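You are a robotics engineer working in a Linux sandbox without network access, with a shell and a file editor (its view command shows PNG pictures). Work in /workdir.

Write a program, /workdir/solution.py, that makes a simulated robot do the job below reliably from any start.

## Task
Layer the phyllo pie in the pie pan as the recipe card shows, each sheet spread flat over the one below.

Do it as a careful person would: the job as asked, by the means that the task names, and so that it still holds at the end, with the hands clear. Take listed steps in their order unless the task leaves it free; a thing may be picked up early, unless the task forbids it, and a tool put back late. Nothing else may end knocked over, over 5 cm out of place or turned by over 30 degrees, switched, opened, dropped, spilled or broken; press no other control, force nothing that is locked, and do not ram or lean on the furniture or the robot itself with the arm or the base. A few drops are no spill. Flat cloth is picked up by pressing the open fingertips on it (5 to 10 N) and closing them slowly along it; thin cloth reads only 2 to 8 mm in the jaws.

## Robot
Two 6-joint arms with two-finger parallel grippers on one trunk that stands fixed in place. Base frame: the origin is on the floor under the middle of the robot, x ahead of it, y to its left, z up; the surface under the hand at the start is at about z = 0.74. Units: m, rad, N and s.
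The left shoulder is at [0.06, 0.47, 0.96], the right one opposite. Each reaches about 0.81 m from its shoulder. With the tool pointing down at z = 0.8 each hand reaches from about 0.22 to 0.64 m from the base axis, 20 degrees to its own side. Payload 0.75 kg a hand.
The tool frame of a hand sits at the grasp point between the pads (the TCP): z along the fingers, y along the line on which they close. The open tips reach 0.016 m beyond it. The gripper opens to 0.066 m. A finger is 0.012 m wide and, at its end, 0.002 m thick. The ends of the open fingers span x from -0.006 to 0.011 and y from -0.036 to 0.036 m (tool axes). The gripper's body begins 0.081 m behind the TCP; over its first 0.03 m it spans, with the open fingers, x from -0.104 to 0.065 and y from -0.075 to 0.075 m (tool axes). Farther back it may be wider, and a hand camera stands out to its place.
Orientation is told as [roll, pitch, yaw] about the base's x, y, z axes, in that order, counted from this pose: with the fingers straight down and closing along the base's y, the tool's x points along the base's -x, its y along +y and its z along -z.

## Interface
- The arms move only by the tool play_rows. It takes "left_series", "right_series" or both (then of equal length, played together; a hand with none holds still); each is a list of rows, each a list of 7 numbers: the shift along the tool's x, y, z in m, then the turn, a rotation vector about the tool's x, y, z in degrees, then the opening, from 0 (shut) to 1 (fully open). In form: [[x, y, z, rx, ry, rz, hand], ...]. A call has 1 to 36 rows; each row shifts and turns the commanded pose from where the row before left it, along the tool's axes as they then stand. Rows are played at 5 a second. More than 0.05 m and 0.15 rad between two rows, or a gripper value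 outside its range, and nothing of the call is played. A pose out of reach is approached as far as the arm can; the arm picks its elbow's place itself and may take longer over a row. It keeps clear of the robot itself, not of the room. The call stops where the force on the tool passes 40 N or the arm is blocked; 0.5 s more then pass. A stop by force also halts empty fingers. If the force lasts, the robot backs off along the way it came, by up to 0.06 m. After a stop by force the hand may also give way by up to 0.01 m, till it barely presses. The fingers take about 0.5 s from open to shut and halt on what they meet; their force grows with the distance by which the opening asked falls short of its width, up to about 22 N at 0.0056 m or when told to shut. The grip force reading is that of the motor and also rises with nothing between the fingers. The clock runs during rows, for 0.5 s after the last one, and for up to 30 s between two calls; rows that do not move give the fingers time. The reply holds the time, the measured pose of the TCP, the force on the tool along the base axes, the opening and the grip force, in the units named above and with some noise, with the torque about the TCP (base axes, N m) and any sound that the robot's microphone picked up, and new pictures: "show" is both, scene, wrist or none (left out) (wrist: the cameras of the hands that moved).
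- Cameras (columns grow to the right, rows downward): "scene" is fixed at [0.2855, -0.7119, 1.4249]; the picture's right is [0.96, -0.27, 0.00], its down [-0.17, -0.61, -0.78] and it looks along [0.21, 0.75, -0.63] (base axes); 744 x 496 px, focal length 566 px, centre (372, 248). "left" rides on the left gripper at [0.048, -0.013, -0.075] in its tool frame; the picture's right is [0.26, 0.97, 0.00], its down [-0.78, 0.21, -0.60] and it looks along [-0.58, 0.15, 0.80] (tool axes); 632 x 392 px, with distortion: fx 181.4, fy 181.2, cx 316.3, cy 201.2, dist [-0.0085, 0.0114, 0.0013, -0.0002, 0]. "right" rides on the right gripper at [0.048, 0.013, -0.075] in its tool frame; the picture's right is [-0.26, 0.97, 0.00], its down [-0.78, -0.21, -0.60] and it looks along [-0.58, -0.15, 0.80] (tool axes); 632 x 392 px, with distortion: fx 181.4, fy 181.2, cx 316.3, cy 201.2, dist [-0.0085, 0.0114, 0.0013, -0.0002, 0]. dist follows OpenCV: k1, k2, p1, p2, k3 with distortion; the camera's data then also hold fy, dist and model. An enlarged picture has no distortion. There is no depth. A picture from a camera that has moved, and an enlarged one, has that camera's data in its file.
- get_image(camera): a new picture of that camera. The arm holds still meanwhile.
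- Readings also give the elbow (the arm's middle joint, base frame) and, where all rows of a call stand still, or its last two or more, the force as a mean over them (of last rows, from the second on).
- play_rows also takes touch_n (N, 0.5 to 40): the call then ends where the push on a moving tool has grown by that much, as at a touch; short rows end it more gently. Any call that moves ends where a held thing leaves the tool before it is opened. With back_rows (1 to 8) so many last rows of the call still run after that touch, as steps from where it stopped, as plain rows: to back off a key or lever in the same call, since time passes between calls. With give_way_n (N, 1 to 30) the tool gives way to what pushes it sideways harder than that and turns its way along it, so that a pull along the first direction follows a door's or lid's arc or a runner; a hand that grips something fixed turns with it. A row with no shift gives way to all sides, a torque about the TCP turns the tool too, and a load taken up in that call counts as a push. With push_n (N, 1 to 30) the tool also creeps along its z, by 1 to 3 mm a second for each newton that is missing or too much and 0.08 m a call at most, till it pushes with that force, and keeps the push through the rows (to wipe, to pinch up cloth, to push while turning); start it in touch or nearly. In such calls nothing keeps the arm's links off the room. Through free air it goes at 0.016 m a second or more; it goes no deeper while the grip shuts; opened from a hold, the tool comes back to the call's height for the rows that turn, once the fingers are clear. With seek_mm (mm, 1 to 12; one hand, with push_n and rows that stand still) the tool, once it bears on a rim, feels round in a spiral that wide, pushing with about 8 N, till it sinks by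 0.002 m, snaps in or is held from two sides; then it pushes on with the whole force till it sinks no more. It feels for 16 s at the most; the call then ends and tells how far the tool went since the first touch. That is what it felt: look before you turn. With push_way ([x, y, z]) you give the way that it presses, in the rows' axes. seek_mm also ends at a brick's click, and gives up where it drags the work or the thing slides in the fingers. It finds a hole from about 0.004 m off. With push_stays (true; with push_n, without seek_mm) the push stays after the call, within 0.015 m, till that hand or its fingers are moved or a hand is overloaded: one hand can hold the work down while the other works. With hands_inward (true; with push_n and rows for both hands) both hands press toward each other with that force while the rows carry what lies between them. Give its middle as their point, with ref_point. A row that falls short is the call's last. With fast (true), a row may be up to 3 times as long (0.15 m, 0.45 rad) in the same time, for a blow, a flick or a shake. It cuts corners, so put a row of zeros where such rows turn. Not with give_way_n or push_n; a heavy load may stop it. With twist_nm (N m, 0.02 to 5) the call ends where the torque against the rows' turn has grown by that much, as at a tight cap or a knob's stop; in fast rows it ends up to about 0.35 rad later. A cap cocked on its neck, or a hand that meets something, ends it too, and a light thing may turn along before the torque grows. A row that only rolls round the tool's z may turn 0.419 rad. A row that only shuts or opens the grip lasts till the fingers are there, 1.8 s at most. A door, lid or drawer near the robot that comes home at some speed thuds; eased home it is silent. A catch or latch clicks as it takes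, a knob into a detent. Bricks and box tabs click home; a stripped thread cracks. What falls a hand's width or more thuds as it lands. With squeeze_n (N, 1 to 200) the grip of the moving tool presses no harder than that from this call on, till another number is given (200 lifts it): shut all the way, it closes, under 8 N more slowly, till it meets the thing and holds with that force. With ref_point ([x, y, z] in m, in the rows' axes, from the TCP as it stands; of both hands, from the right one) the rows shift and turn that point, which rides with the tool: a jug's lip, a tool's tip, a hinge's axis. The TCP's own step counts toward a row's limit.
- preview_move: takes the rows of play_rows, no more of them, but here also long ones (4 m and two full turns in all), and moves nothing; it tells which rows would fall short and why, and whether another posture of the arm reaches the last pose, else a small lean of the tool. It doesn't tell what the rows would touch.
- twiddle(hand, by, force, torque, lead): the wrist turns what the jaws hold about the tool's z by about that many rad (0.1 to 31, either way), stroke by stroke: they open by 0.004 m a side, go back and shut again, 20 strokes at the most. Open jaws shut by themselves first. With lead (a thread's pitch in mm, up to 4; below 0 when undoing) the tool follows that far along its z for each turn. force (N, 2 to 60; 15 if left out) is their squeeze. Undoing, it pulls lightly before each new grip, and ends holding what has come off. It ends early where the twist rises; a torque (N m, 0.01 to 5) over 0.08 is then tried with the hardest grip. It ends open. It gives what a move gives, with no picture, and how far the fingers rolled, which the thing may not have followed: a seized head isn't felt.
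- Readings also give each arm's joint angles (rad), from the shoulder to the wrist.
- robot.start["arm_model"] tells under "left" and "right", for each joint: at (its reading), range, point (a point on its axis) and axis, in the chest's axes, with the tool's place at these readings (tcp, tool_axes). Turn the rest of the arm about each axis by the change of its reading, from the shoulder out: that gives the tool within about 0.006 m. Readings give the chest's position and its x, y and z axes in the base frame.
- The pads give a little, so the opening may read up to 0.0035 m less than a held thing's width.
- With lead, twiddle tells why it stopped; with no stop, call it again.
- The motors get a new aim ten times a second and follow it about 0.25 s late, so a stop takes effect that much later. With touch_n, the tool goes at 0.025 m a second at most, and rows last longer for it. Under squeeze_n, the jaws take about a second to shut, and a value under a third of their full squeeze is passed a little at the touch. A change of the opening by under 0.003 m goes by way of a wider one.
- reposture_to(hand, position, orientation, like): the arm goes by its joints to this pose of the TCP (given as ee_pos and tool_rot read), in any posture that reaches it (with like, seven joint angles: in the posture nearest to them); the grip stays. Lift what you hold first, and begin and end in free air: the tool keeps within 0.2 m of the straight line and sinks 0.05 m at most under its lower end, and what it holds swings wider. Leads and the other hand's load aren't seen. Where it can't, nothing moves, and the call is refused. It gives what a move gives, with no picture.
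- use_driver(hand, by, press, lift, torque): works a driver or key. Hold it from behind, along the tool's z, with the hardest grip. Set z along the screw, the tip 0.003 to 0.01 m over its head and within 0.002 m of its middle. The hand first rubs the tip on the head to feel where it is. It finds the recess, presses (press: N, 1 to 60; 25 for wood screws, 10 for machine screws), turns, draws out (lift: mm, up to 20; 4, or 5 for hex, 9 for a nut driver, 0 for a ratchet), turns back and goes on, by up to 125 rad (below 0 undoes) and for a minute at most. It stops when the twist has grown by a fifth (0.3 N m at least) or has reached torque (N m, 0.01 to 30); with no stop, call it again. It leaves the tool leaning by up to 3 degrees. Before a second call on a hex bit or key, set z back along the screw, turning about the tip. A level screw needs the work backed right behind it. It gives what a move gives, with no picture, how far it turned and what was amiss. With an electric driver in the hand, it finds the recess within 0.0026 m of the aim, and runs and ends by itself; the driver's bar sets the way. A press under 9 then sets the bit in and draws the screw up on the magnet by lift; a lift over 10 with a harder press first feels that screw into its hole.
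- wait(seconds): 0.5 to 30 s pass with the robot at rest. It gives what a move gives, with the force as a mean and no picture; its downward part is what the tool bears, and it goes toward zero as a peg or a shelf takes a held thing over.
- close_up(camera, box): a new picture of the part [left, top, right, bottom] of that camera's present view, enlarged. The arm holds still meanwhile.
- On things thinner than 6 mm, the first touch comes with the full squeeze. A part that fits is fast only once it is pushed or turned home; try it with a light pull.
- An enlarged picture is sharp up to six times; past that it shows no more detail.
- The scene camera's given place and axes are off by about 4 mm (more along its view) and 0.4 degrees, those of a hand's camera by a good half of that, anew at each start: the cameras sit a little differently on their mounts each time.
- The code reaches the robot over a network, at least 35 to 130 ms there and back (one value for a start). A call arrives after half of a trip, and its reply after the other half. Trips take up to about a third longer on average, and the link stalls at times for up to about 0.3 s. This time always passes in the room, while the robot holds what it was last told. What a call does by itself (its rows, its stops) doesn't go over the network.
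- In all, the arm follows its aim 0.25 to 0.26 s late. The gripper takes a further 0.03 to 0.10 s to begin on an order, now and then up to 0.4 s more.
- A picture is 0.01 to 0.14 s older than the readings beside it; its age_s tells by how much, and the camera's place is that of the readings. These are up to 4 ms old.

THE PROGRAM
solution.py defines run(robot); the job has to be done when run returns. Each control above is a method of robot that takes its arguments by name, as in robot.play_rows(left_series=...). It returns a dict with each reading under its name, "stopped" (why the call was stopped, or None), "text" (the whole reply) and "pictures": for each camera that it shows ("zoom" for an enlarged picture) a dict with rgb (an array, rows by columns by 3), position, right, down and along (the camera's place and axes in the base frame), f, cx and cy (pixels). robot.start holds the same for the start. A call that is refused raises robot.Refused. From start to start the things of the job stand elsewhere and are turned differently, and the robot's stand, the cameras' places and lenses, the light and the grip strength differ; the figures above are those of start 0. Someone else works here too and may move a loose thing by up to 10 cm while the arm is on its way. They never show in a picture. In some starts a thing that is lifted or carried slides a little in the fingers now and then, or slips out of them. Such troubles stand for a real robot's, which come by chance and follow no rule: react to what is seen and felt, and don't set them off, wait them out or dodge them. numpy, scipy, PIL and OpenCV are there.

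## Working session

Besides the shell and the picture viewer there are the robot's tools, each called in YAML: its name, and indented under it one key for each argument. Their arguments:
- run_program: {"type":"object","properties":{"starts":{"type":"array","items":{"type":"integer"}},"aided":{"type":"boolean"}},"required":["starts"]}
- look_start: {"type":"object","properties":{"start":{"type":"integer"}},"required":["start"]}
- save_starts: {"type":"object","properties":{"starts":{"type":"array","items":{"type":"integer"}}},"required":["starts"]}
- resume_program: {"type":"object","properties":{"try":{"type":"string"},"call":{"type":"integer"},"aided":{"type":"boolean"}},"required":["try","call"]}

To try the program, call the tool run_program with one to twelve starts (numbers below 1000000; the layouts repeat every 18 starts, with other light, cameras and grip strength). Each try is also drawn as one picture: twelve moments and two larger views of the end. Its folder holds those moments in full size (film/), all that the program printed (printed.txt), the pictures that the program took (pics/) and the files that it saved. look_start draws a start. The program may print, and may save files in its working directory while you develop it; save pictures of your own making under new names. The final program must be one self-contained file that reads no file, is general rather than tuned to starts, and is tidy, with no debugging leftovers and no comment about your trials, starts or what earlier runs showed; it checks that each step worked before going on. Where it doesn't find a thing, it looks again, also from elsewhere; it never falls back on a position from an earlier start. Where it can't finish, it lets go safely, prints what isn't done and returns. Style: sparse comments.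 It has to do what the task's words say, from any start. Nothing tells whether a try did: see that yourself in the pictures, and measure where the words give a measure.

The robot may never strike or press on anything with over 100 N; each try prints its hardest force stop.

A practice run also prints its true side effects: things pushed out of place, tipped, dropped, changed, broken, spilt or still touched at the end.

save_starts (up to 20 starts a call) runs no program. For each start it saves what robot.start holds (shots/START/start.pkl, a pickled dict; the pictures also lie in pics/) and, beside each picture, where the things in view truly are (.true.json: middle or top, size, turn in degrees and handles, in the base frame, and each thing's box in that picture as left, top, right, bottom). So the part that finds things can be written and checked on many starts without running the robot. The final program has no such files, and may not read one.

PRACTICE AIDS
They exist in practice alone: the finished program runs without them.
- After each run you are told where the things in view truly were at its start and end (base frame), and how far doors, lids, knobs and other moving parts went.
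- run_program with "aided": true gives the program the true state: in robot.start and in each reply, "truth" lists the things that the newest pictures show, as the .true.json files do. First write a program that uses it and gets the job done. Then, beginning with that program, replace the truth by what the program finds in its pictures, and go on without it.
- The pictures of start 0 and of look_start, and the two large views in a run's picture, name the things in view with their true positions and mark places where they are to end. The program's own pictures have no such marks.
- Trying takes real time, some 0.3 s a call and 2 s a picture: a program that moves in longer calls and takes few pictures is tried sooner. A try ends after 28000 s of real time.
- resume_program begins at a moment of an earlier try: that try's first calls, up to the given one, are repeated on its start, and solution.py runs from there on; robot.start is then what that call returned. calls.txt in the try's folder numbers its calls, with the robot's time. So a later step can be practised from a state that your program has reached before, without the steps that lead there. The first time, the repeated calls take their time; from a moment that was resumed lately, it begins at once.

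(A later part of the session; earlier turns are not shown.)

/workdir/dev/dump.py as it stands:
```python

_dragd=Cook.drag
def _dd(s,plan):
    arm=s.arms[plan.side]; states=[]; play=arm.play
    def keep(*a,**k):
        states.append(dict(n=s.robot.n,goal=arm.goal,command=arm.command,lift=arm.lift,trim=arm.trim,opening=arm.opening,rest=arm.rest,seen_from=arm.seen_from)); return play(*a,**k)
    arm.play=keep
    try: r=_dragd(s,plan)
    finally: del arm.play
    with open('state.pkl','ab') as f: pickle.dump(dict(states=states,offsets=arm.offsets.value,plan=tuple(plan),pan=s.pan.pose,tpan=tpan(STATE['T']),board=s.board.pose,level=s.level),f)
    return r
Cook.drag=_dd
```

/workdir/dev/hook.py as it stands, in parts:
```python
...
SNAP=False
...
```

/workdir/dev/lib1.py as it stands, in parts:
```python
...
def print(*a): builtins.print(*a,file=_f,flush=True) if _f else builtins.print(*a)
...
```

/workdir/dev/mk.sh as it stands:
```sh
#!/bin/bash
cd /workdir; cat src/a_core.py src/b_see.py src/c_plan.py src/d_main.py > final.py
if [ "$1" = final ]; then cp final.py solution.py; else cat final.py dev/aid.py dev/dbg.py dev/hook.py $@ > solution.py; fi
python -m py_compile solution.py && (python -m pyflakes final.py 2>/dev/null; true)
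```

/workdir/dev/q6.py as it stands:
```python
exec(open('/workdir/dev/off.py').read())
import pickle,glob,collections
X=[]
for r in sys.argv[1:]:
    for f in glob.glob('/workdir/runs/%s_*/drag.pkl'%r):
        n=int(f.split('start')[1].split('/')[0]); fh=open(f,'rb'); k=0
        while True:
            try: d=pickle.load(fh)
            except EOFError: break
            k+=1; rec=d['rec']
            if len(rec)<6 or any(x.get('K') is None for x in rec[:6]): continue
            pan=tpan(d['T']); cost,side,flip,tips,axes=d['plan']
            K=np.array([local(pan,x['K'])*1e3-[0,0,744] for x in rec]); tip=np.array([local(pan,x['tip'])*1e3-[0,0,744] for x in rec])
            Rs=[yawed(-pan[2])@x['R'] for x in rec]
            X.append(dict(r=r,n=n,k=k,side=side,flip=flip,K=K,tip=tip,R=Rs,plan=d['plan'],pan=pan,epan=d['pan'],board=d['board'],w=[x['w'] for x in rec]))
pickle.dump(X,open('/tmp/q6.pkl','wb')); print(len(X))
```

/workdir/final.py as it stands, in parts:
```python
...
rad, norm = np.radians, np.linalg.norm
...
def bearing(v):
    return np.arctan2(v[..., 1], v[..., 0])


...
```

run_program:
  starts: [204,42,6,78,186,60,192,66,48,51,135,49]
  aided: true

```text
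start 204: the program ran to its end; ended at 46 s after 33 calls; force stops 0; side effects: none; picture: runs/070_start204/film.png
truly, at the start (base frame, m): half phyllo sheet middle [0.429, -0.298, 0.77], its own corners [[0.354, -0.169, 0.763], [0.284, -0.333, 0.763], [0.506, -0.428, 0.77], [0.576, -0.264, 0.77]], 100% lying open; half phyllo sheet middle [0.443, -0.266, 0.77], its own corners [[0.368, -0.137, 0.762], [0.297, -0.301, 0.763], [0.52, -0.396, 0.771], [0.59, -0.232, 0.77]], 100% lying open; half phyllo sheet middle [0.457, -0.234, 0.77], its own corners [[0.381, -0.105, 0.762], [0.311, -0.268, 0.764], [0.533, -0.364, 0.771], [0.603, -0.2, 0.77]], 100% lying open; butter pat middle [0.442, 0.459, 0.745], turned -168.0 degrees; butter pat middle [0.336, 0.234, 0.745], turned -144.0 degrees; feta slice middle [0.513, 0.338, 0.753], turned 178.0 degrees; feta slice middle [0.306, 0.332, 0.745], turned -75.0 degrees; pie pan middle [0.418, 0.052, 0.752], turned -89.0 degrees; dough board middle [0.461, -0.274, 0.755], turned -113.0 degrees; filling board middle [0.511, 0.304, 0.744], turned -94.0 degrees
truly, at the end (base frame, m): half phyllo sheet middle [0.429, -0.298, 0.77], its own corners [[0.354, -0.169, 0.762], [0.283, -0.332, 0.763], [0.506, -0.428, 0.77], [0.576, -0.264, 0.77]], 100% lying open; half phyllo sheet middle [0.443, -0.266, 0.77], its own corners [[0.368, -0.136, 0.762], [0.297, -0.3, 0.763], [0.519, -0.395, 0.771], [0.59, -0.232, 0.77]], 100% lying open; half phyllo sheet middle [0.407, 0.04, 0.745], its own corners [[0.295, 0.132, 0.764], [0.281, -0.042, 0.744], [0.523, -0.054, 0.755], [0.533, 0.122, 0.744]], 100% lying open; butter pat middle [0.442, 0.459, 0.745], turned -168.0 degrees; butter pat middle [0.336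, 0.234, 0.745], turned -144.0 degrees; feta slice middle [0.513, 0.338, 0.753], turned 178.0 degrees; feta slice middle [0.306, 0.332, 0.745], turned -75.0 degrees; pie pan middle [0.418, 0.052, 0.752], turned -89.0 degrees
The pie is layered.

start 42: the program ran to its end; ended at 42 s after 33 calls; force stops 0; side effects: none; picture: runs/070_start42/film.png
truly, at the start (base frame, m): half phyllo sheet middle [0.429, -0.298, 0.77], its own corners [[0.354, -0.169, 0.763], [0.284, -0.333, 0.763], [0.506, -0.428, 0.77], [0.576, -0.264, 0.77]], 100% lying open; half phyllo sheet middle [0.443, -0.266, 0.77], its own corners [[0.368, -0.137, 0.762], [0.297, -0.301, 0.763], [0.52, -0.396, 0.771], [0.59, -0.232, 0.77]], 100% lying open; half phyllo sheet middle [0.457, -0.234, 0.77], its own corners [[0.381, -0.105, 0.762], [0.311, -0.268, 0.764], [0.533, -0.364, 0.771], [0.603, -0.2, 0.77]], 100% lying open; butter pat middle [0.442, 0.459, 0.745], turned -168.0 degrees; butter pat middle [0.336, 0.234, 0.745], turned -144.0 degrees; feta slice middle [0.513, 0.338, 0.753], turned 178.0 degrees; feta slice middle [0.306, 0.332, 0.745], turned -75.0 degrees; pie pan middle [0.418, 0.052, 0.752], turned -89.0 degrees; filling board middle [0.511, 0.304, 0.744], turned -94.0 degrees; dough board middle [0.461, -0.274, 0.755], turned -113.0 degrees
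truly, at the end (base frame, m): half phyllo sheet middle [0.429, -0.298, 0.77], its own corners [[0.354, -0.168, 0.762], [0.283, -0.332, 0.762], [0.505, -0.427, 0.77], [0.576, -0.264, 0.77]], 100% lying open; half phyllo sheet middle [0.443, -0.263, 0.77], its own corners [[0.371, -0.132, 0.762], [0.297, -0.295, 0.761], [0.517, -0.394, 0.771], [0.591, -0.232, 0.77]], 100% lying open; half phyllo sheet middle [0.406, 0.041, 0.745], its own corners [[0.292, 0.134, 0.76], [0.281, -0.042, 0.747], [0.522, -0.053, 0.752], [0.532, 0.123, 0.744]], 100% lying open; butter pat middle [0.442, 0.459, 0.745], turned -168.0 degrees; butter pat middle [0.336, 0.234, 0.745], turned -144.0 degrees; feta slice middle [0.513, 0.338, 0.753], turned 178.0 degrees; feta slice middle [0.306, 0.332, 0.745], turned -75.0 degrees; pie pan middle [0.418, 0.052, 0.752], turned -89.0 degrees
The pie is layered.

start 6: the program ran to its end; ended at 43 s after 33 calls; force stops 0; side effects: none; picture: runs/070_start6/film.png
truly, at the start (base frame, m): half phyllo sheet middle [0.429, -0.298, 0.77], its own corners [[0.354, -0.169, 0.763], [0.284, -0.333, 0.763], [0.506, -0.428, 0.77], [0.576, -0.264, 0.77]], 100% lying open; half phyllo sheet middle [0.443, -0.266, 0.77], its own corners [[0.368, -0.137, 0.762], [0.297, -0.3, 0.763], [0.52, -0.396, 0.771], [0.59, -0.232, 0.77]], 100% lying open; half phyllo sheet middle [0.457, -0.234, 0.77], its own corners [[0.382, -0.105, 0.762], [0.311, -0.268, 0.764], [0.533, -0.363, 0.771], [0.604, -0.2, 0.77]], 100% lying open; butter pat middle [0.442, 0.459, 0.745], turned -168.0 degrees; butter pat middle [0.336, 0.234, 0.745], turned -144.0 degrees; feta slice middle [0.513, 0.338, 0.753], turned 178.0 degrees; feta slice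 middle [0.306, 0.332, 0.745], turned -75.0 degrees; pie pan middle [0.418, 0.052, 0.752], turned -89.0 degrees; filling board middle [0.511, 0.304, 0.744], turned -94.0 degrees; dough board middle [0.462, -0.274, 0.755], turned -113.0 degrees; recipe card middle [0.77, 0.14, 0.873], turned -89.0 degrees
truly, at the end (base frame, m): half phyllo sheet middle [0.429, -0.297, 0.77], its own corners [[0.354, -0.168, 0.762], [0.284, -0.331, 0.762], [0.505, -0.427, 0.77], [0.576, -0.264, 0.77]], 100% lying open; half phyllo sheet middle [0.443, -0.262, 0.77], its own corners [[0.37, -0.132, 0.761], [0.298, -0.295, 0.761], [0.518, -0.393, 0.771], [0.59, -0.231, 0.77]], 100% lying open; half phyllo sheet middle [0.41, 0.042, 0.745], its own corners [[0.29, 0.129, 0.744], [0.289, -0.048, 0.744], [0.532, -0.046, 0.744], [0.53, 0.132, 0.744]], 100% lying open; butter pat middle [0.442, 0.459, 0.745], turned -168.0 degrees; butter pat middle [0.336, 0.234, 0.745], turned -144.0 degrees; feta slice middle [0.513, 0.338, 0.753], turned 178.0 degrees; feta slice middle [0.306, 0.332, 0.745], turned -75.0 degrees; pie pan middle [0.418, 0.052, 0.752], turned -89.0 degrees
The pie is layered.

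start 78: the program ran to its end; ended at 44 s after 33 calls; force stops 0; side effects: none; picture: runs/070_start78/film.png
truly, at the start (base frame, m): half phyllo sheet middle [0.429, -0.298, 0.77], its own corners [[0.354, -0.169, 0.763], [0.284, -0.333, 0.763], [0.506, -0.428, 0.77], [0.576, -0.264, 0.77]], 100% lying open; half phyllo sheet middle [0.443, -0.266, 0.77], its own corners [[0.368, -0.137, 0.762], [0.297, -0.301, 0.763], [0.52, -0.396, 0.771], [0.59, -0.232, 0.77]], 100% lying open; half phyllo sheet middle [0.457, -0.234, 0.77], its own corners [[0.381, -0.105, 0.762], [0.311, -0.268, 0.764], [0.533, -0.364, 0.771], [0.603, -0.2, 0.77]], 100% lying open; butter pat middle [0.442, 0.459, 0.745], turned -168.0 degrees; butter pat middle [0.336, 0.234, 0.745], turned -144.0 degrees; feta slice middle [0.513, 0.338, 0.753], turned 178.0 degrees; feta slice middle [0.306, 0.332, 0.745], turned -75.0 degrees; pie pan middle [0.418, 0.052, 0.752], turned -89.0 degrees; dough board middle [0.461, -0.274, 0.755], turned -113.0 degrees; filling board middle [0.511, 0.304, 0.744], turned -94.0 degrees
truly, at the end (base frame, m): half phyllo sheet middle [0.429, -0.298, 0.77], its own corners [[0.354, -0.169, 0.762], [0.283, -0.332, 0.763], [0.506, -0.428, 0.77], [0.576, -0.264, 0.77]], 100% lying open; half phyllo sheet middle [0.443, -0.264, 0.77], its own corners [[0.37, -0.134, 0.761], [0.297, -0.296, 0.762], [0.518, -0.394, 0.771], [0.59, -0.231, 0.77]], 100% lying open; half phyllo sheet middle [0.407, 0.036, 0.745], its own corners [[0.29, 0.125, 0.76], [0.284, -0.051, 0.744], [0.527, -0.053, 0.752], [0.529, 0.123, 0.744]], 100% lying open; butter pat middle [0.442, 0.459, 0.745], turned -168.0 degrees; butter pat middle [0.336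, 0.234, 0.745], turned -144.0 degrees; feta slice middle [0.513, 0.338, 0.753], turned 178.0 degrees; feta slice middle [0.306, 0.332, 0.745], turned -75.0 degrees; pie pan middle [0.418, 0.052, 0.752], turned -89.0 degrees
The pie is layered.

start 186: the program ran to its end; ended at 42 s after 33 calls; force stops 0; side effects: none; picture: runs/070_start186/film.png
truly, at the start (base frame, m): half phyllo sheet middle [0.429, -0.298, 0.77], its own corners [[0.354, -0.169, 0.763], [0.284, -0.333, 0.763], [0.506, -0.428, 0.77], [0.576, -0.264, 0.77]], 100% lying open; half phyllo sheet middle [0.443, -0.266, 0.77], its own corners [[0.368, -0.137, 0.762], [0.297, -0.301, 0.763], [0.52, -0.396, 0.771], [0.59, -0.232, 0.77]], 100% lying open; half phyllo sheet middle [0.457, -0.234, 0.77], its own corners [[0.381, -0.105, 0.762], [0.311, -0.268, 0.764], [0.533, -0.364, 0.771], [0.603, -0.2, 0.77]], 100% lying open; butter pat middle [0.442, 0.459, 0.745], turned -168.0 degrees; butter pat middle [0.336, 0.234, 0.745], turned -144.0 degrees; feta slice middle [0.513, 0.338, 0.753], turned 178.0 degrees; feta slice middle [0.306, 0.332, 0.745], turned -75.0 degrees; pie pan middle [0.418, 0.052, 0.752], turned -89.0 degrees; dough board middle [0.461, -0.274, 0.755], turned -113.0 degrees; filling board middle [0.511, 0.304, 0.744], turned -94.0 degrees
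truly, at the end (base frame, m): half phyllo sheet middle [0.429, -0.298, 0.77], its own corners [[0.354, -0.169, 0.762], [0.283, -0.332, 0.763], [0.505, -0.428, 0.77], [0.576, -0.264, 0.77]], 100% lying open; half phyllo sheet middle [0.443, -0.265, 0.77], its own corners [[0.369, -0.135, 0.761], [0.297, -0.298, 0.763], [0.518, -0.395, 0.771], [0.59, -0.232, 0.77]], 100% lying open; half phyllo sheet middle [0.41, 0.046, 0.745], its own corners [[0.288, 0.129, 0.761], [0.291, -0.047, 0.744], [0.534, -0.039, 0.744], [0.528, 0.139, 0.744]], 100% lying open; butter pat middle [0.442, 0.459, 0.745], turned -168.0 degrees; butter pat middle [0.336, 0.234, 0.745], turned -144.0 degrees; feta slice middle [0.513, 0.338, 0.753], turned 178.0 degrees; feta slice middle [0.306, 0.332, 0.745], turned -75.0 degrees; pie pan middle [0.418, 0.052, 0.752], turned -89.0 degrees
The pie is layered.

start 60: the program ran to its end; ended at 43 s after 33 calls; force stops 0; side effects: none; picture: runs/070_start60/film.png
truly, at the start (base frame, m): half phyllo sheet middle [0.429, -0.298, 0.77], its own corners [[0.354, -0.169, 0.763], [0.284, -0.333, 0.763], [0.506, -0.428, 0.77], [0.576, -0.264, 0.77]], 100% lying open; half phyllo sheet middle [0.443, -0.266, 0.77], its own corners [[0.368, -0.137, 0.762], [0.297, -0.301, 0.763], [0.52, -0.396, 0.771], [0.59, -0.232, 0.77]], 100% lying open; half phyllo sheet middle [0.457, -0.234, 0.77], its own corners [[0.381, -0.105, 0.762], [0.311, -0.268, 0.764], [0.533, -0.364, 0.771], [0.603, -0.2, 0.77]], 100% lying open; butter pat middle [0.442, 0.459, 0.745], turned -168.0 degrees; butter pat middle [0.336, 0.234, 0.745], turned -144.0 degrees; feta slice middle [0.513, 0.338, 0.753], turned 178.0 degrees; feta slice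 middle [0.306, 0.332, 0.745], turned -75.0 degrees; pie pan middle [0.418, 0.052, 0.752], turned -89.0 degrees; dough board middle [0.461, -0.274, 0.755], turned -113.0 degrees; filling board middle [0.511, 0.304, 0.744], turned -94.0 degrees
truly, at the end (base frame, m): half phyllo sheet middle [0.429, -0.297, 0.769], its own corners [[0.354, -0.167, 0.761], [0.283, -0.331, 0.76], [0.504, -0.427, 0.77], [0.575, -0.264, 0.77]], 100% lying open; half phyllo sheet middle [0.442, -0.26, 0.77], its own corners [[0.37, -0.13, 0.759], [0.297, -0.292, 0.759], [0.516, -0.391, 0.771], [0.59, -0.229, 0.77]], 100% lying open; half phyllo sheet middle [0.41, 0.047, 0.744], its own corners [[0.291, 0.138, 0.746], [0.286, -0.039, 0.744], [0.529, -0.044, 0.744], [0.533, 0.133, 0.744]], 100% lying open; butter pat middle [0.442, 0.459, 0.745], turned -168.0 degrees; butter pat middle [0.336, 0.234, 0.745], turned -144.0 degrees; feta slice middle [0.513, 0.338, 0.753], turned 178.0 degrees; feta slice middle [0.306, 0.332, 0.745], turned -75.0 degrees; pie pan middle [0.418, 0.052, 0.752], turned -89.0 degrees
The pie is layered.

start 192: the program ran to its end; ended at 46 s after 33 calls; force stops 0; side effects: none; picture: runs/070_start192/film.png
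truly, at the start (base frame, m): half phyllo sheet middle [0.41, -0.205, 0.77], its own corners [[0.315, -0.09, 0.763], [0.271, -0.262, 0.763], [0.505, -0.322, 0.77], [0.549, -0.149, 0.77]], 100% lying open; half phyllo sheet middle [0.418, -0.172, 0.77], its own corners [[0.324, -0.056, 0.762], [0.279, -0.228, 0.763], [0.514, -0.288, 0.771], [0.558, -0.115, 0.77]], 100% lying open; half phyllo sheet middle [0.427, -0.138, 0.77], its own corners [[0.332, -0.022, 0.762], [0.288, -0.194, 0.764], [0.522, -0.254, 0.771], [0.566, -0.081, 0.77]], 100% lying open; butter pat middle [0.361, 0.54, 0.753], turned -16.0 degrees; butter pat middle [0.265, 0.289, 0.745], turned -98.0 degrees; feta slice middle [0.438, 0.556, 0.753], turned 153.0 degrees; feta slice middle [0.423, 0.345, 0.751], turned -144.0 degrees; pie pan middle [0.4, 0.123, 0.752], turned 90.0 degrees; filling board middle [0.398, 0.458, 0.744], turned -76.0 degrees; dough board middle [0.438, -0.176, 0.755], turned -104.0 degrees; recipe card middle [0.726, 0.161, 0.873], turned -84.0 degrees
truly, at the end (base frame, m): half phyllo sheet middle [0.41, -0.205, 0.77], its own corners [[0.315, -0.09, 0.763], [0.271, -0.262, 0.763], [0.505, -0.322, 0.77], [0.549, -0.149, 0.77]], 100% lying open; half phyllo sheet middle [0.418, -0.171, 0.77], its own corners [[0.324, -0.055, 0.761], [0.279, -0.228, 0.763], [0.514, -0.287, 0.771], [0.558, -0.115, 0.77]], 100% lying open; half phyllo sheet middle [0.398, 0.123, 0.744], its own corners [[0.278, 0.211, 0.751], [0.278, 0.033, 0.744], [0.521, 0.035, 0.744], [0.519, 0.213, 0.744]], 100% lying open; butter pat middle [0.361, 0.54, 0.753], turned -16.0 degrees; butter pat middle [0.265, 0.289, 0.745], turned -98.0 degrees; feta slice middle [0.438, 0.556, 0.753],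 turned 153.0 degrees; feta slice middle [0.423, 0.345, 0.751], turned -144.0 degrees; pie pan middle [0.4, 0.123, 0.752], turned 90.0 degrees
The pie is layered.

start 66: the program ran to its end; ended at 46 s after 33 calls; force stops 0; side effects: none; picture: runs/070_start66/film.png
truly, at the start (base frame, m): half phyllo sheet middle [0.41, -0.205, 0.77], its own corners [[0.315, -0.09, 0.763], [0.271, -0.262, 0.763], [0.505, -0.321, 0.77], [0.549, -0.149, 0.77]], 100% lying open; half phyllo sheet middle [0.418, -0.171, 0.77], its own corners [[0.324, -0.056, 0.762], [0.28, -0.228, 0.763], [0.514, -0.287, 0.771], [0.558, -0.115, 0.77]], 100% lying open; half phyllo sheet middle [0.427, -0.137, 0.77], its own corners [[0.332, -0.022, 0.762], [0.288, -0.194, 0.764], [0.523, -0.254, 0.771], [0.566, -0.081, 0.77]], 100% lying open; butter pat middle [0.361, 0.54, 0.753], turned -16.0 degrees; butter pat middle [0.265, 0.289, 0.745], turned -98.0 degrees; feta slice middle [0.438, 0.557, 0.753], turned 153.0 degrees; feta slice middle [0.423, 0.345, 0.751], turned -144.0 degrees; pie pan middle [0.4, 0.123, 0.752], turned 90.0 degrees; dough board middle [0.438, -0.176, 0.755], turned -104.0 degrees; filling board middle [0.398, 0.458, 0.744], turned -76.0 degrees
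truly, at the end (base frame, m): half phyllo sheet middle [0.41, -0.205, 0.77], its own corners [[0.315, -0.089, 0.763], [0.271, -0.262, 0.763], [0.505, -0.321, 0.77], [0.549, -0.149, 0.77]], 100% lying open; half phyllo sheet middle [0.418, -0.171, 0.77], its own corners [[0.324, -0.055, 0.762], [0.28, -0.227, 0.763], [0.514, -0.287, 0.771], [0.558, -0.115, 0.77]], 100% lying open; half phyllo sheet middle [0.401, 0.126, 0.745], its own corners [[0.276, 0.206, 0.754], [0.286, 0.029, 0.744], [0.529, 0.045, 0.744], [0.517, 0.223, 0.744]], 100% lying open; butter pat middle [0.361, 0.54, 0.753], turned -16.0 degrees; butter pat middle [0.265, 0.289, 0.745], turned -98.0 degrees; feta slice middle [0.438, 0.557, 0.753], turned 153.0 degrees; feta slice middle [0.423, 0.345, 0.751], turned -144.0 degrees; pie pan middle [0.4, 0.123, 0.752], turned 90.0 degrees
The pie is layered.

start 48: the program ran to its end; ended at 44 s after 33 calls; force stops 0; side effects: none; picture: runs/070_start48/film.png
truly, at the start (base frame, m): half phyllo sheet middle [0.41, -0.205, 0.77], its own corners [[0.315, -0.09, 0.763], [0.271, -0.262, 0.763], [0.505, -0.321, 0.77], [0.549, -0.149, 0.77]], 100% lying open; half phyllo sheet middle [0.418, -0.171, 0.77], its own corners [[0.324, -0.056, 0.762], [0.28, -0.228, 0.763], [0.514, -0.287, 0.771], [0.558, -0.115, 0.77]], 100% lying open; half phyllo sheet middle [0.427, -0.137, 0.77], its own corners [[0.332, -0.022, 0.762], [0.288, -0.194, 0.764], [0.523, -0.254, 0.771], [0.566, -0.081, 0.77]], 100% lying open; butter pat middle [0.361, 0.54, 0.753], turned -16.0 degrees; butter pat middle [0.265, 0.289, 0.745], turned -98.0 degrees; feta slice middle [0.438, 0.557, 0.753], turned 153.0 degrees; feta slice middle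 [0.423, 0.345, 0.751], turned -144.0 degrees; pie pan middle [0.4, 0.123, 0.752], turned 90.0 degrees; dough board middle [0.438, -0.176, 0.755], turned -104.0 degrees; filling board middle [0.398, 0.458, 0.744], turned -76.0 degrees; recipe card middle [0.726, 0.161, 0.873], turned -84.0 degrees
truly, at the end (base frame, m): half phyllo sheet middle [0.41, -0.205, 0.77], its own corners [[0.315, -0.089, 0.763], [0.271, -0.262, 0.763], [0.505, -0.321, 0.77], [0.549, -0.149, 0.77]], 100% lying open; half phyllo sheet middle [0.419, -0.17, 0.77], its own corners [[0.324, -0.054, 0.763], [0.28, -0.226, 0.763], [0.514, -0.287, 0.771], [0.558, -0.114, 0.77]], 100% lying open; half phyllo sheet middle [0.403, 0.129, 0.745], its own corners [[0.275, 0.205, 0.757], [0.29, 0.029, 0.744], [0.532, 0.052, 0.744], [0.515, 0.229, 0.744]], 100% lying open; butter pat middle [0.361, 0.54, 0.753], turned -16.0 degrees; butter pat middle [0.265, 0.289, 0.745], turned -98.0 degrees; feta slice middle [0.438, 0.557, 0.753], turned 153.0 degrees; feta slice middle [0.423, 0.345, 0.751], turned -144.0 degrees; pie pan middle [0.4, 0.123, 0.752], turned 90.0 degrees
The pie is layered.

start 51: the program ran to its end; ended at 47 s after 33 calls; force stops 0; side effects: none; picture: runs/070_start51/film.png
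truly, at the start (base frame, m): half phyllo sheet middle [0.429, -0.299, 0.77], its own corners [[0.291, -0.24, 0.763], [0.333, -0.413, 0.763], [0.568, -0.357, 0.77], [0.526, -0.184, 0.77]], 100% lying open; half phyllo sheet middle [0.421, -0.265, 0.77], its own corners [[0.284, -0.206, 0.762], [0.324, -0.379, 0.763], [0.56, -0.323, 0.771], [0.518, -0.15, 0.77]], 100% lying open; half phyllo sheet middle [0.413, -0.231, 0.77], its own corners [[0.275, -0.172, 0.762], [0.316, -0.345, 0.764], [0.552, -0.289, 0.771], [0.51, -0.116, 0.77]], 100% lying open; butter pat middle [0.603, 0.35, 0.751], turned 75.0 degrees; butter pat middle [0.307, 0.343, 0.745], turned -123.0 degrees; feta slice middle [0.409, 0.363, 0.753], turned 157.0 degrees; feta slice middle [0.528, 0.264, 0.753], turned 94.0 degrees; pie pan middle [0.444, 0.071, 0.752], turned -94.0 degrees; dough board middle [0.44, -0.26, 0.755], turned -77.0 degrees; filling board middle [0.489, 0.357, 0.744], turned -115.0 degrees
truly, at the end (base frame, m): half phyllo sheet middle [0.429, -0.298, 0.77], its own corners [[0.291, -0.239, 0.764], [0.332, -0.412, 0.762], [0.567, -0.358, 0.77], [0.527, -0.184, 0.77]], 100% lying open; half phyllo sheet middle [0.421, -0.263, 0.77], its own corners [[0.284, -0.202, 0.764], [0.323, -0.376, 0.763], [0.559, -0.323, 0.771], [0.52, -0.15, 0.77]], 100% lying open; half phyllo sheet middle [0.453, 0.071, 0.745], its own corners [[0.337, 0.163, 0.755], [0.327, -0.012, 0.744], [0.57, -0.024, 0.744], [0.578, 0.154, 0.744]], 100% lying open; butter pat middle [0.603, 0.35, 0.751], turned 75.0 degrees; butter pat middle [0.307, 0.343, 0.745], turned -123.0 degrees; feta slice middle [0.409, 0.363, 0.753], turned 157.0 degrees; feta slice middle [0.528, 0.264, 0.753], turned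 94.0 degrees; pie pan middle [0.444, 0.071, 0.752], turned -94.0 degrees
The pie is layered.

start 135: the program ran to its end; ended at 43 s after 33 calls; force stops 0; side effects: none; picture: runs/070_start135/film.png
truly, at the start (base frame, m): half phyllo sheet middle [0.42, -0.274, 0.77], its own corners [[0.321, -0.162, 0.763], [0.283, -0.336, 0.763], [0.519, -0.387, 0.77], [0.557, -0.213, 0.77]], 100% lying open; half phyllo sheet middle [0.427, -0.24, 0.77], its own corners [[0.328, -0.128, 0.762], [0.29, -0.301, 0.763], [0.527, -0.353, 0.771], [0.564, -0.179, 0.77]], 100% lying open; half phyllo sheet middle [0.434, -0.206, 0.77], its own corners [[0.336, -0.093, 0.762], [0.298, -0.267, 0.764], [0.534, -0.318, 0.771], [0.572, -0.144, 0.77]], 100% lying open; butter pat middle [0.422, 0.287, 0.753], turned 123.0 degrees; butter pat middle [0.341, 0.454, 0.749], turned 131.0 degrees; feta slice middle [0.561, 0.405, 0.75], turned 12.0 degrees; feta slice middle [0.541, 0.29, 0.753], turned 178.0 degrees; pie pan middle [0.492, 0.048, 0.752], turned -89.0 degrees; dough board middle [0.446, -0.244, 0.755], turned -102.0 degrees; filling board middle [0.45, 0.359, 0.744], turned -75.0 degrees; recipe card middle [0.759, -0.056, 0.873], turned -90.0 degrees
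truly, at the end (base frame, m): half phyllo sheet middle [0.419, -0.274, 0.77], its own corners [[0.321, -0.161, 0.763], [0.283, -0.335, 0.763], [0.519, -0.387, 0.77], [0.557, -0.213, 0.77]], 100% lying open; half phyllo sheet middle [0.427, -0.239, 0.77], its own corners [[0.329, -0.126, 0.763], [0.29, -0.3, 0.763], [0.527, -0.352, 0.771], [0.565, -0.178, 0.77]], 100% lying open; half phyllo sheet middle [0.492, 0.038, 0.745], its own corners [[0.365, 0.115, 0.757], [0.379, -0.06, 0.748], [0.621, -0.04, 0.744], [0.605, 0.137, 0.744]], 100% lying open; butter pat middle [0.422, 0.287, 0.753], turned 123.0 degrees; butter pat middle [0.341, 0.454, 0.749], turned 131.0 degrees; feta slice middle [0.561, 0.405, 0.75], turned 12.0 degrees; feta slice middle [0.541, 0.29, 0.753], turned 178.0 degrees; pie pan middle [0.492, 0.048, 0.752], turned -89.0 degrees
The pie is layered.

start 49: the program ran to its end; ended at 49 s after 33 calls; force stops 0; side effects: none; picture: runs/070_start49/film.png
truly, at the start (base frame, m): half phyllo sheet middle [0.479, -0.186, 0.77], its own corners [[0.339, -0.133, 0.763], [0.387, -0.304, 0.763], [0.62, -0.239, 0.77], [0.572, -0.067, 0.77]], 100% lying open; half phyllo sheet middle [0.47, -0.152, 0.77], its own corners [[0.33, -0.099, 0.762], [0.378, -0.27, 0.763], [0.611, -0.205, 0.771], [0.562, -0.033, 0.77]], 100% lying open; half phyllo sheet middle [0.46, -0.118, 0.77], its own corners [[0.32, -0.065, 0.762], [0.368, -0.237, 0.764], [0.601, -0.171, 0.771], [0.553, 0.0, 0.77]], 100% lying open; butter pat middle [0.391, 0.333, 0.753], turned -59.0 degrees; butter pat middle [0.378, 0.539, 0.749], turned 2.0 degrees; feta slice middle [0.311, 0.43, 0.753], turned 143.0 degrees; feta slice middle [0.435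, 0.435, 0.753], turned -124.0 degrees; pie pan middle [0.45, 0.163, 0.752], turned -94.0 degrees; dough board middle [0.489, -0.147, 0.755], turned -74.0 degrees; filling board middle [0.372, 0.422, 0.744], turned -91.0 degrees
truly, at the end (base frame, m): half phyllo sheet middle [0.479, -0.185, 0.77], its own corners [[0.339, -0.131, 0.765], [0.386, -0.303, 0.763], [0.62, -0.239, 0.77], [0.573, -0.067, 0.77]], 100% lying open; half phyllo sheet middle [0.47, -0.148, 0.77], its own corners [[0.33, -0.094, 0.766], [0.377, -0.265, 0.765], [0.611, -0.202, 0.771], [0.564, -0.03, 0.77]], 100% lying open; half phyllo sheet middle [0.462, 0.155, 0.745], its own corners [[0.35, 0.251, 0.758], [0.334, 0.076, 0.744], [0.577, 0.057, 0.744], [0.59, 0.234, 0.744]], 100% lying open; butter pat middle [0.391, 0.333, 0.753], turned -59.0 degrees; butter pat middle [0.378, 0.539, 0.749], turned 2.0 degrees; feta slice middle [0.311, 0.43, 0.753], turned 143.0 degrees; feta slice middle [0.435, 0.435, 0.753], turned -124.0 degrees; pie pan middle [0.45, 0.163, 0.752], turned -94.0 degrees
The pie is layered.
```

```bash
cd /workdir; cat > dev/q16.py <<'E'
# per-drag table of SNAP runs: python dev/q6.py RUNS; python dev/q16.py [all]
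exec(open('/workdir/dev/q7.py').read().split("if __name__")[0])
def es(x,s,off):
    n=-x['flip']*x['R'][s][:,1]; yaw={2:-5,3:0}[s]
    return dg(np.arcsin(np.sin(np.arccos(n[2]))*np.cos(bearing(n)-rad(yaw)+off)))
rows=[]
for x in X:
    K=x['K']; E=K[-1]; sl=lambda s,a,b,L:L-norm(K[s,a]-K[s,b])
    rows.append([es(x,2,0),es(x,3,0),es(x,2,np.pi/2),es(x,3,np.pi/2),sl(2,0,3,242),sl(2,0,1,178),sl(3,0,3,242),sl(3,0,1,178),sl(3,1,3,300),K[3,2:,0].mean(),K[3,1,0],*E.mean(0)[:2],dg(bearing(E[3]-E[0]+E[2]-E[1])),E[0,2],E[1:,2].max()])
    if len(sys.argv)>1: print(('%s %d %d %s%+d'%(x['r'],x['n'],x['k'],x['side'][0],x['flip'])).ljust(14),' '.join('%5d'%round(v) for v in rows[-1]))
print(' '*14,' '.join('%5s'%s for s in 'L8 L12 N8 N12 AD8 AB8 AD12 AB12 BD12 far12 Bx12 x y yaw zA zmax'.split()))
for p in(0,10,50,90,100): print(('p%d n%d'%(p,len(X))).ljust(14),' '.join('%5d'%round(v) for v in np.percentile(rows,p,axis=0)))
E
export OMP_NUM_THREADS=1; python dev/q16.py; cp /tmp/q6.pkl /tmp/q6_old.pkl; python dev/q6.py 070; python dev/q16.py all; grep -h '^sheet\|Stopped' runs/070*/log.txt | cut -c1-130
```

```text
                  L8   L12    N8   N12   AD8   AB8  AD12  AB12  BD12 far12  Bx12     x     y   yaw    zA  zmax
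p0 n190           24    26    17    13     0    -1     1    -1    -1    78  -134   -45  -363   -10     0     0
p10 n190          32    31    23    22     3     0     7     0     1   125  -121    -7    -9    -3     1     0
p50 n190          38    35    28    25    11     3    12     2     4   136  -104     3     0     2    11     2
p90 n190          42    43    39    30    38     9    22     8    10   144   -85    11    11     6    28    22
p100 n190         47    50    60    48    53    14    94    98   131   156   -50    30    47    25    63    45
12
070 49 1 l+1      26    26    30    23    18     6    23     1    10   141   -98    13    -8     0    14     0
070 6 1 r+1       34    37    18    25    33     7    13     3     5   125  -114    -8   -10     0     0     0
070 60 1 r+1      32    35    24    29     2     5     9     6    -1   124  -124    -8    -5    -2     2     0
070 66 1 l-1      37    40    31    35    25     1    13     6     5   134  -104     2     3     4    10     0
070 42 1 r+1      30    37    17    21     1     8     9     2     0   124  -124   -11   -11    -4    16     8
070 204 1 r+1     31    34    20    25     8     7    11     3     3   129  -112   -10   -12    -4    20    11
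070 135 1 r+1     31    40    20    28     4     1     9     1     1   134  -105     0   -10     4    13     4
070 51 1 l+1      17    31    31    23     5    16    20     1     9   141   -99     9     0     2    11     0
070 192 1 l-1     36    43    33    31    31     3    16     4     5   131  -110    -1     0     0     7     0
070 78 1 r+1      34    37    17    24     2     9     8     2    -1   126  -121   -11   -16    -1    16     8
070 186 1 r+1     30    33    15    22     2     9     5     6    -1   126  -123    -8    -6     1    17     0
070 48 1 l-1      36    40    31    35    11     0    11     6     4   134  -100     3     6     6    13     0
                  L8   L12    N8   N12   AD8   AB8  AD12  AB12  BD12 far12  Bx12     x     y   yaw    zA  zmax
p0 n12            17    26    15    21     1     0     5     1    -1   124  -124   -11   -16    -4     0     0
p10 n12           26    32    17    22     2     1     8     1    -1   124  -123   -11   -12    -3     3     0
p50 n12           32    37    22    25     6     6    11     3     3   130  -111    -4    -7     0    13     0
p90 n12           36    40    31    34    30     9    19     6     8   140   -99     8     2     4    17     8
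p100 n12          37    43    33    35    33    16    23     6    10   141   -98    13     6     6    20    11
sheet r+1 c 24 s-15,42 g14,35 e26,40 sw2 w1.3-1.3 => open 1.00 short -2 mid 0,-10 yaw 4 z [13  4  0  0] f1.08
sheet r+1 c 26 s6,42 g2,35 e44,65 sw-2 w1.6-1.6 => open 1.00 short -1 mid -8,-6 yaw 1 z [17  0  0  0] f1.05
sheet l-1 c 47 s-2,54 g-27,51 e-10,73 sw0 w1.7-1.6 => open 1.00 short 0 mid -1,0 yaw 0 z [7 0 0 0] f1.05
sheet r+1 c 26 s6,42 g8,35 e56,58 sw0 w1.5-1.2 => open 1.00 short -5 mid -10,-12 yaw -4 z [20  0 11  0] f1.06
sheet r+1 c 26 s6,42 g2,35 e44,65 sw-1 w1.5-1.5 => open 1.00 short -3 mid -11,-11 yaw -4 z [16  3  8  0] f1.04
sheet l-1 c 49 s2,50 g-27,51 e-10,73 sw3 w1.3-1.7 => open 1.00 short 0 mid 3,6 yaw 6 z [13  0  0  0] f1.02
sheet l+1 c 15 s-66,50 g-76,51 e-76,40 sw-11 w1.6-1.2 => open 1.00 short -1 mid 13,-8 yaw 0 z [14  0  0  0] f1.02
sheet l+1 c 83 s-82,58 g-88,45 e-88,40 sw-12 w1.3-1.3 => open 1.00 short -2 mid 9,0 yaw 2 z [11  0  0  0] f1.03
sheet r+1 c 25 s6,42 g2,35 e44,65 sw0 w1.4-1.3 => open 1.00 short -1 mid -8,-10 yaw 0 z [0 0 0 0] f1.03
sheet r+1 c 30 s6,42 g2,35 e44,65 sw2 w1.3-1.3 => open 1.00 short 0 mid -8,-5 yaw -2 z [2 0 0 0] f1.06
sheet l-1 c 49 s2,50 g-28,52 e-10,73 sw2 w1.5-1.5 => open 1.00 short 0 mid 2,3 yaw 4 z [10  0  0  0] f1.05
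sheet r+1 c 25 s6,42 g2,35 e50,58 sw0 w1.3-1.3 => open 1.00 short -3 mid -11,-16 yaw -1 z [16  0  8  0] f1.04
```

```bash
cd /workdir && echo 'SNAP=True' > dev/snap.py && dev/mk.sh dev/snap.py dev/dump.py
```

```text
(no output)
```

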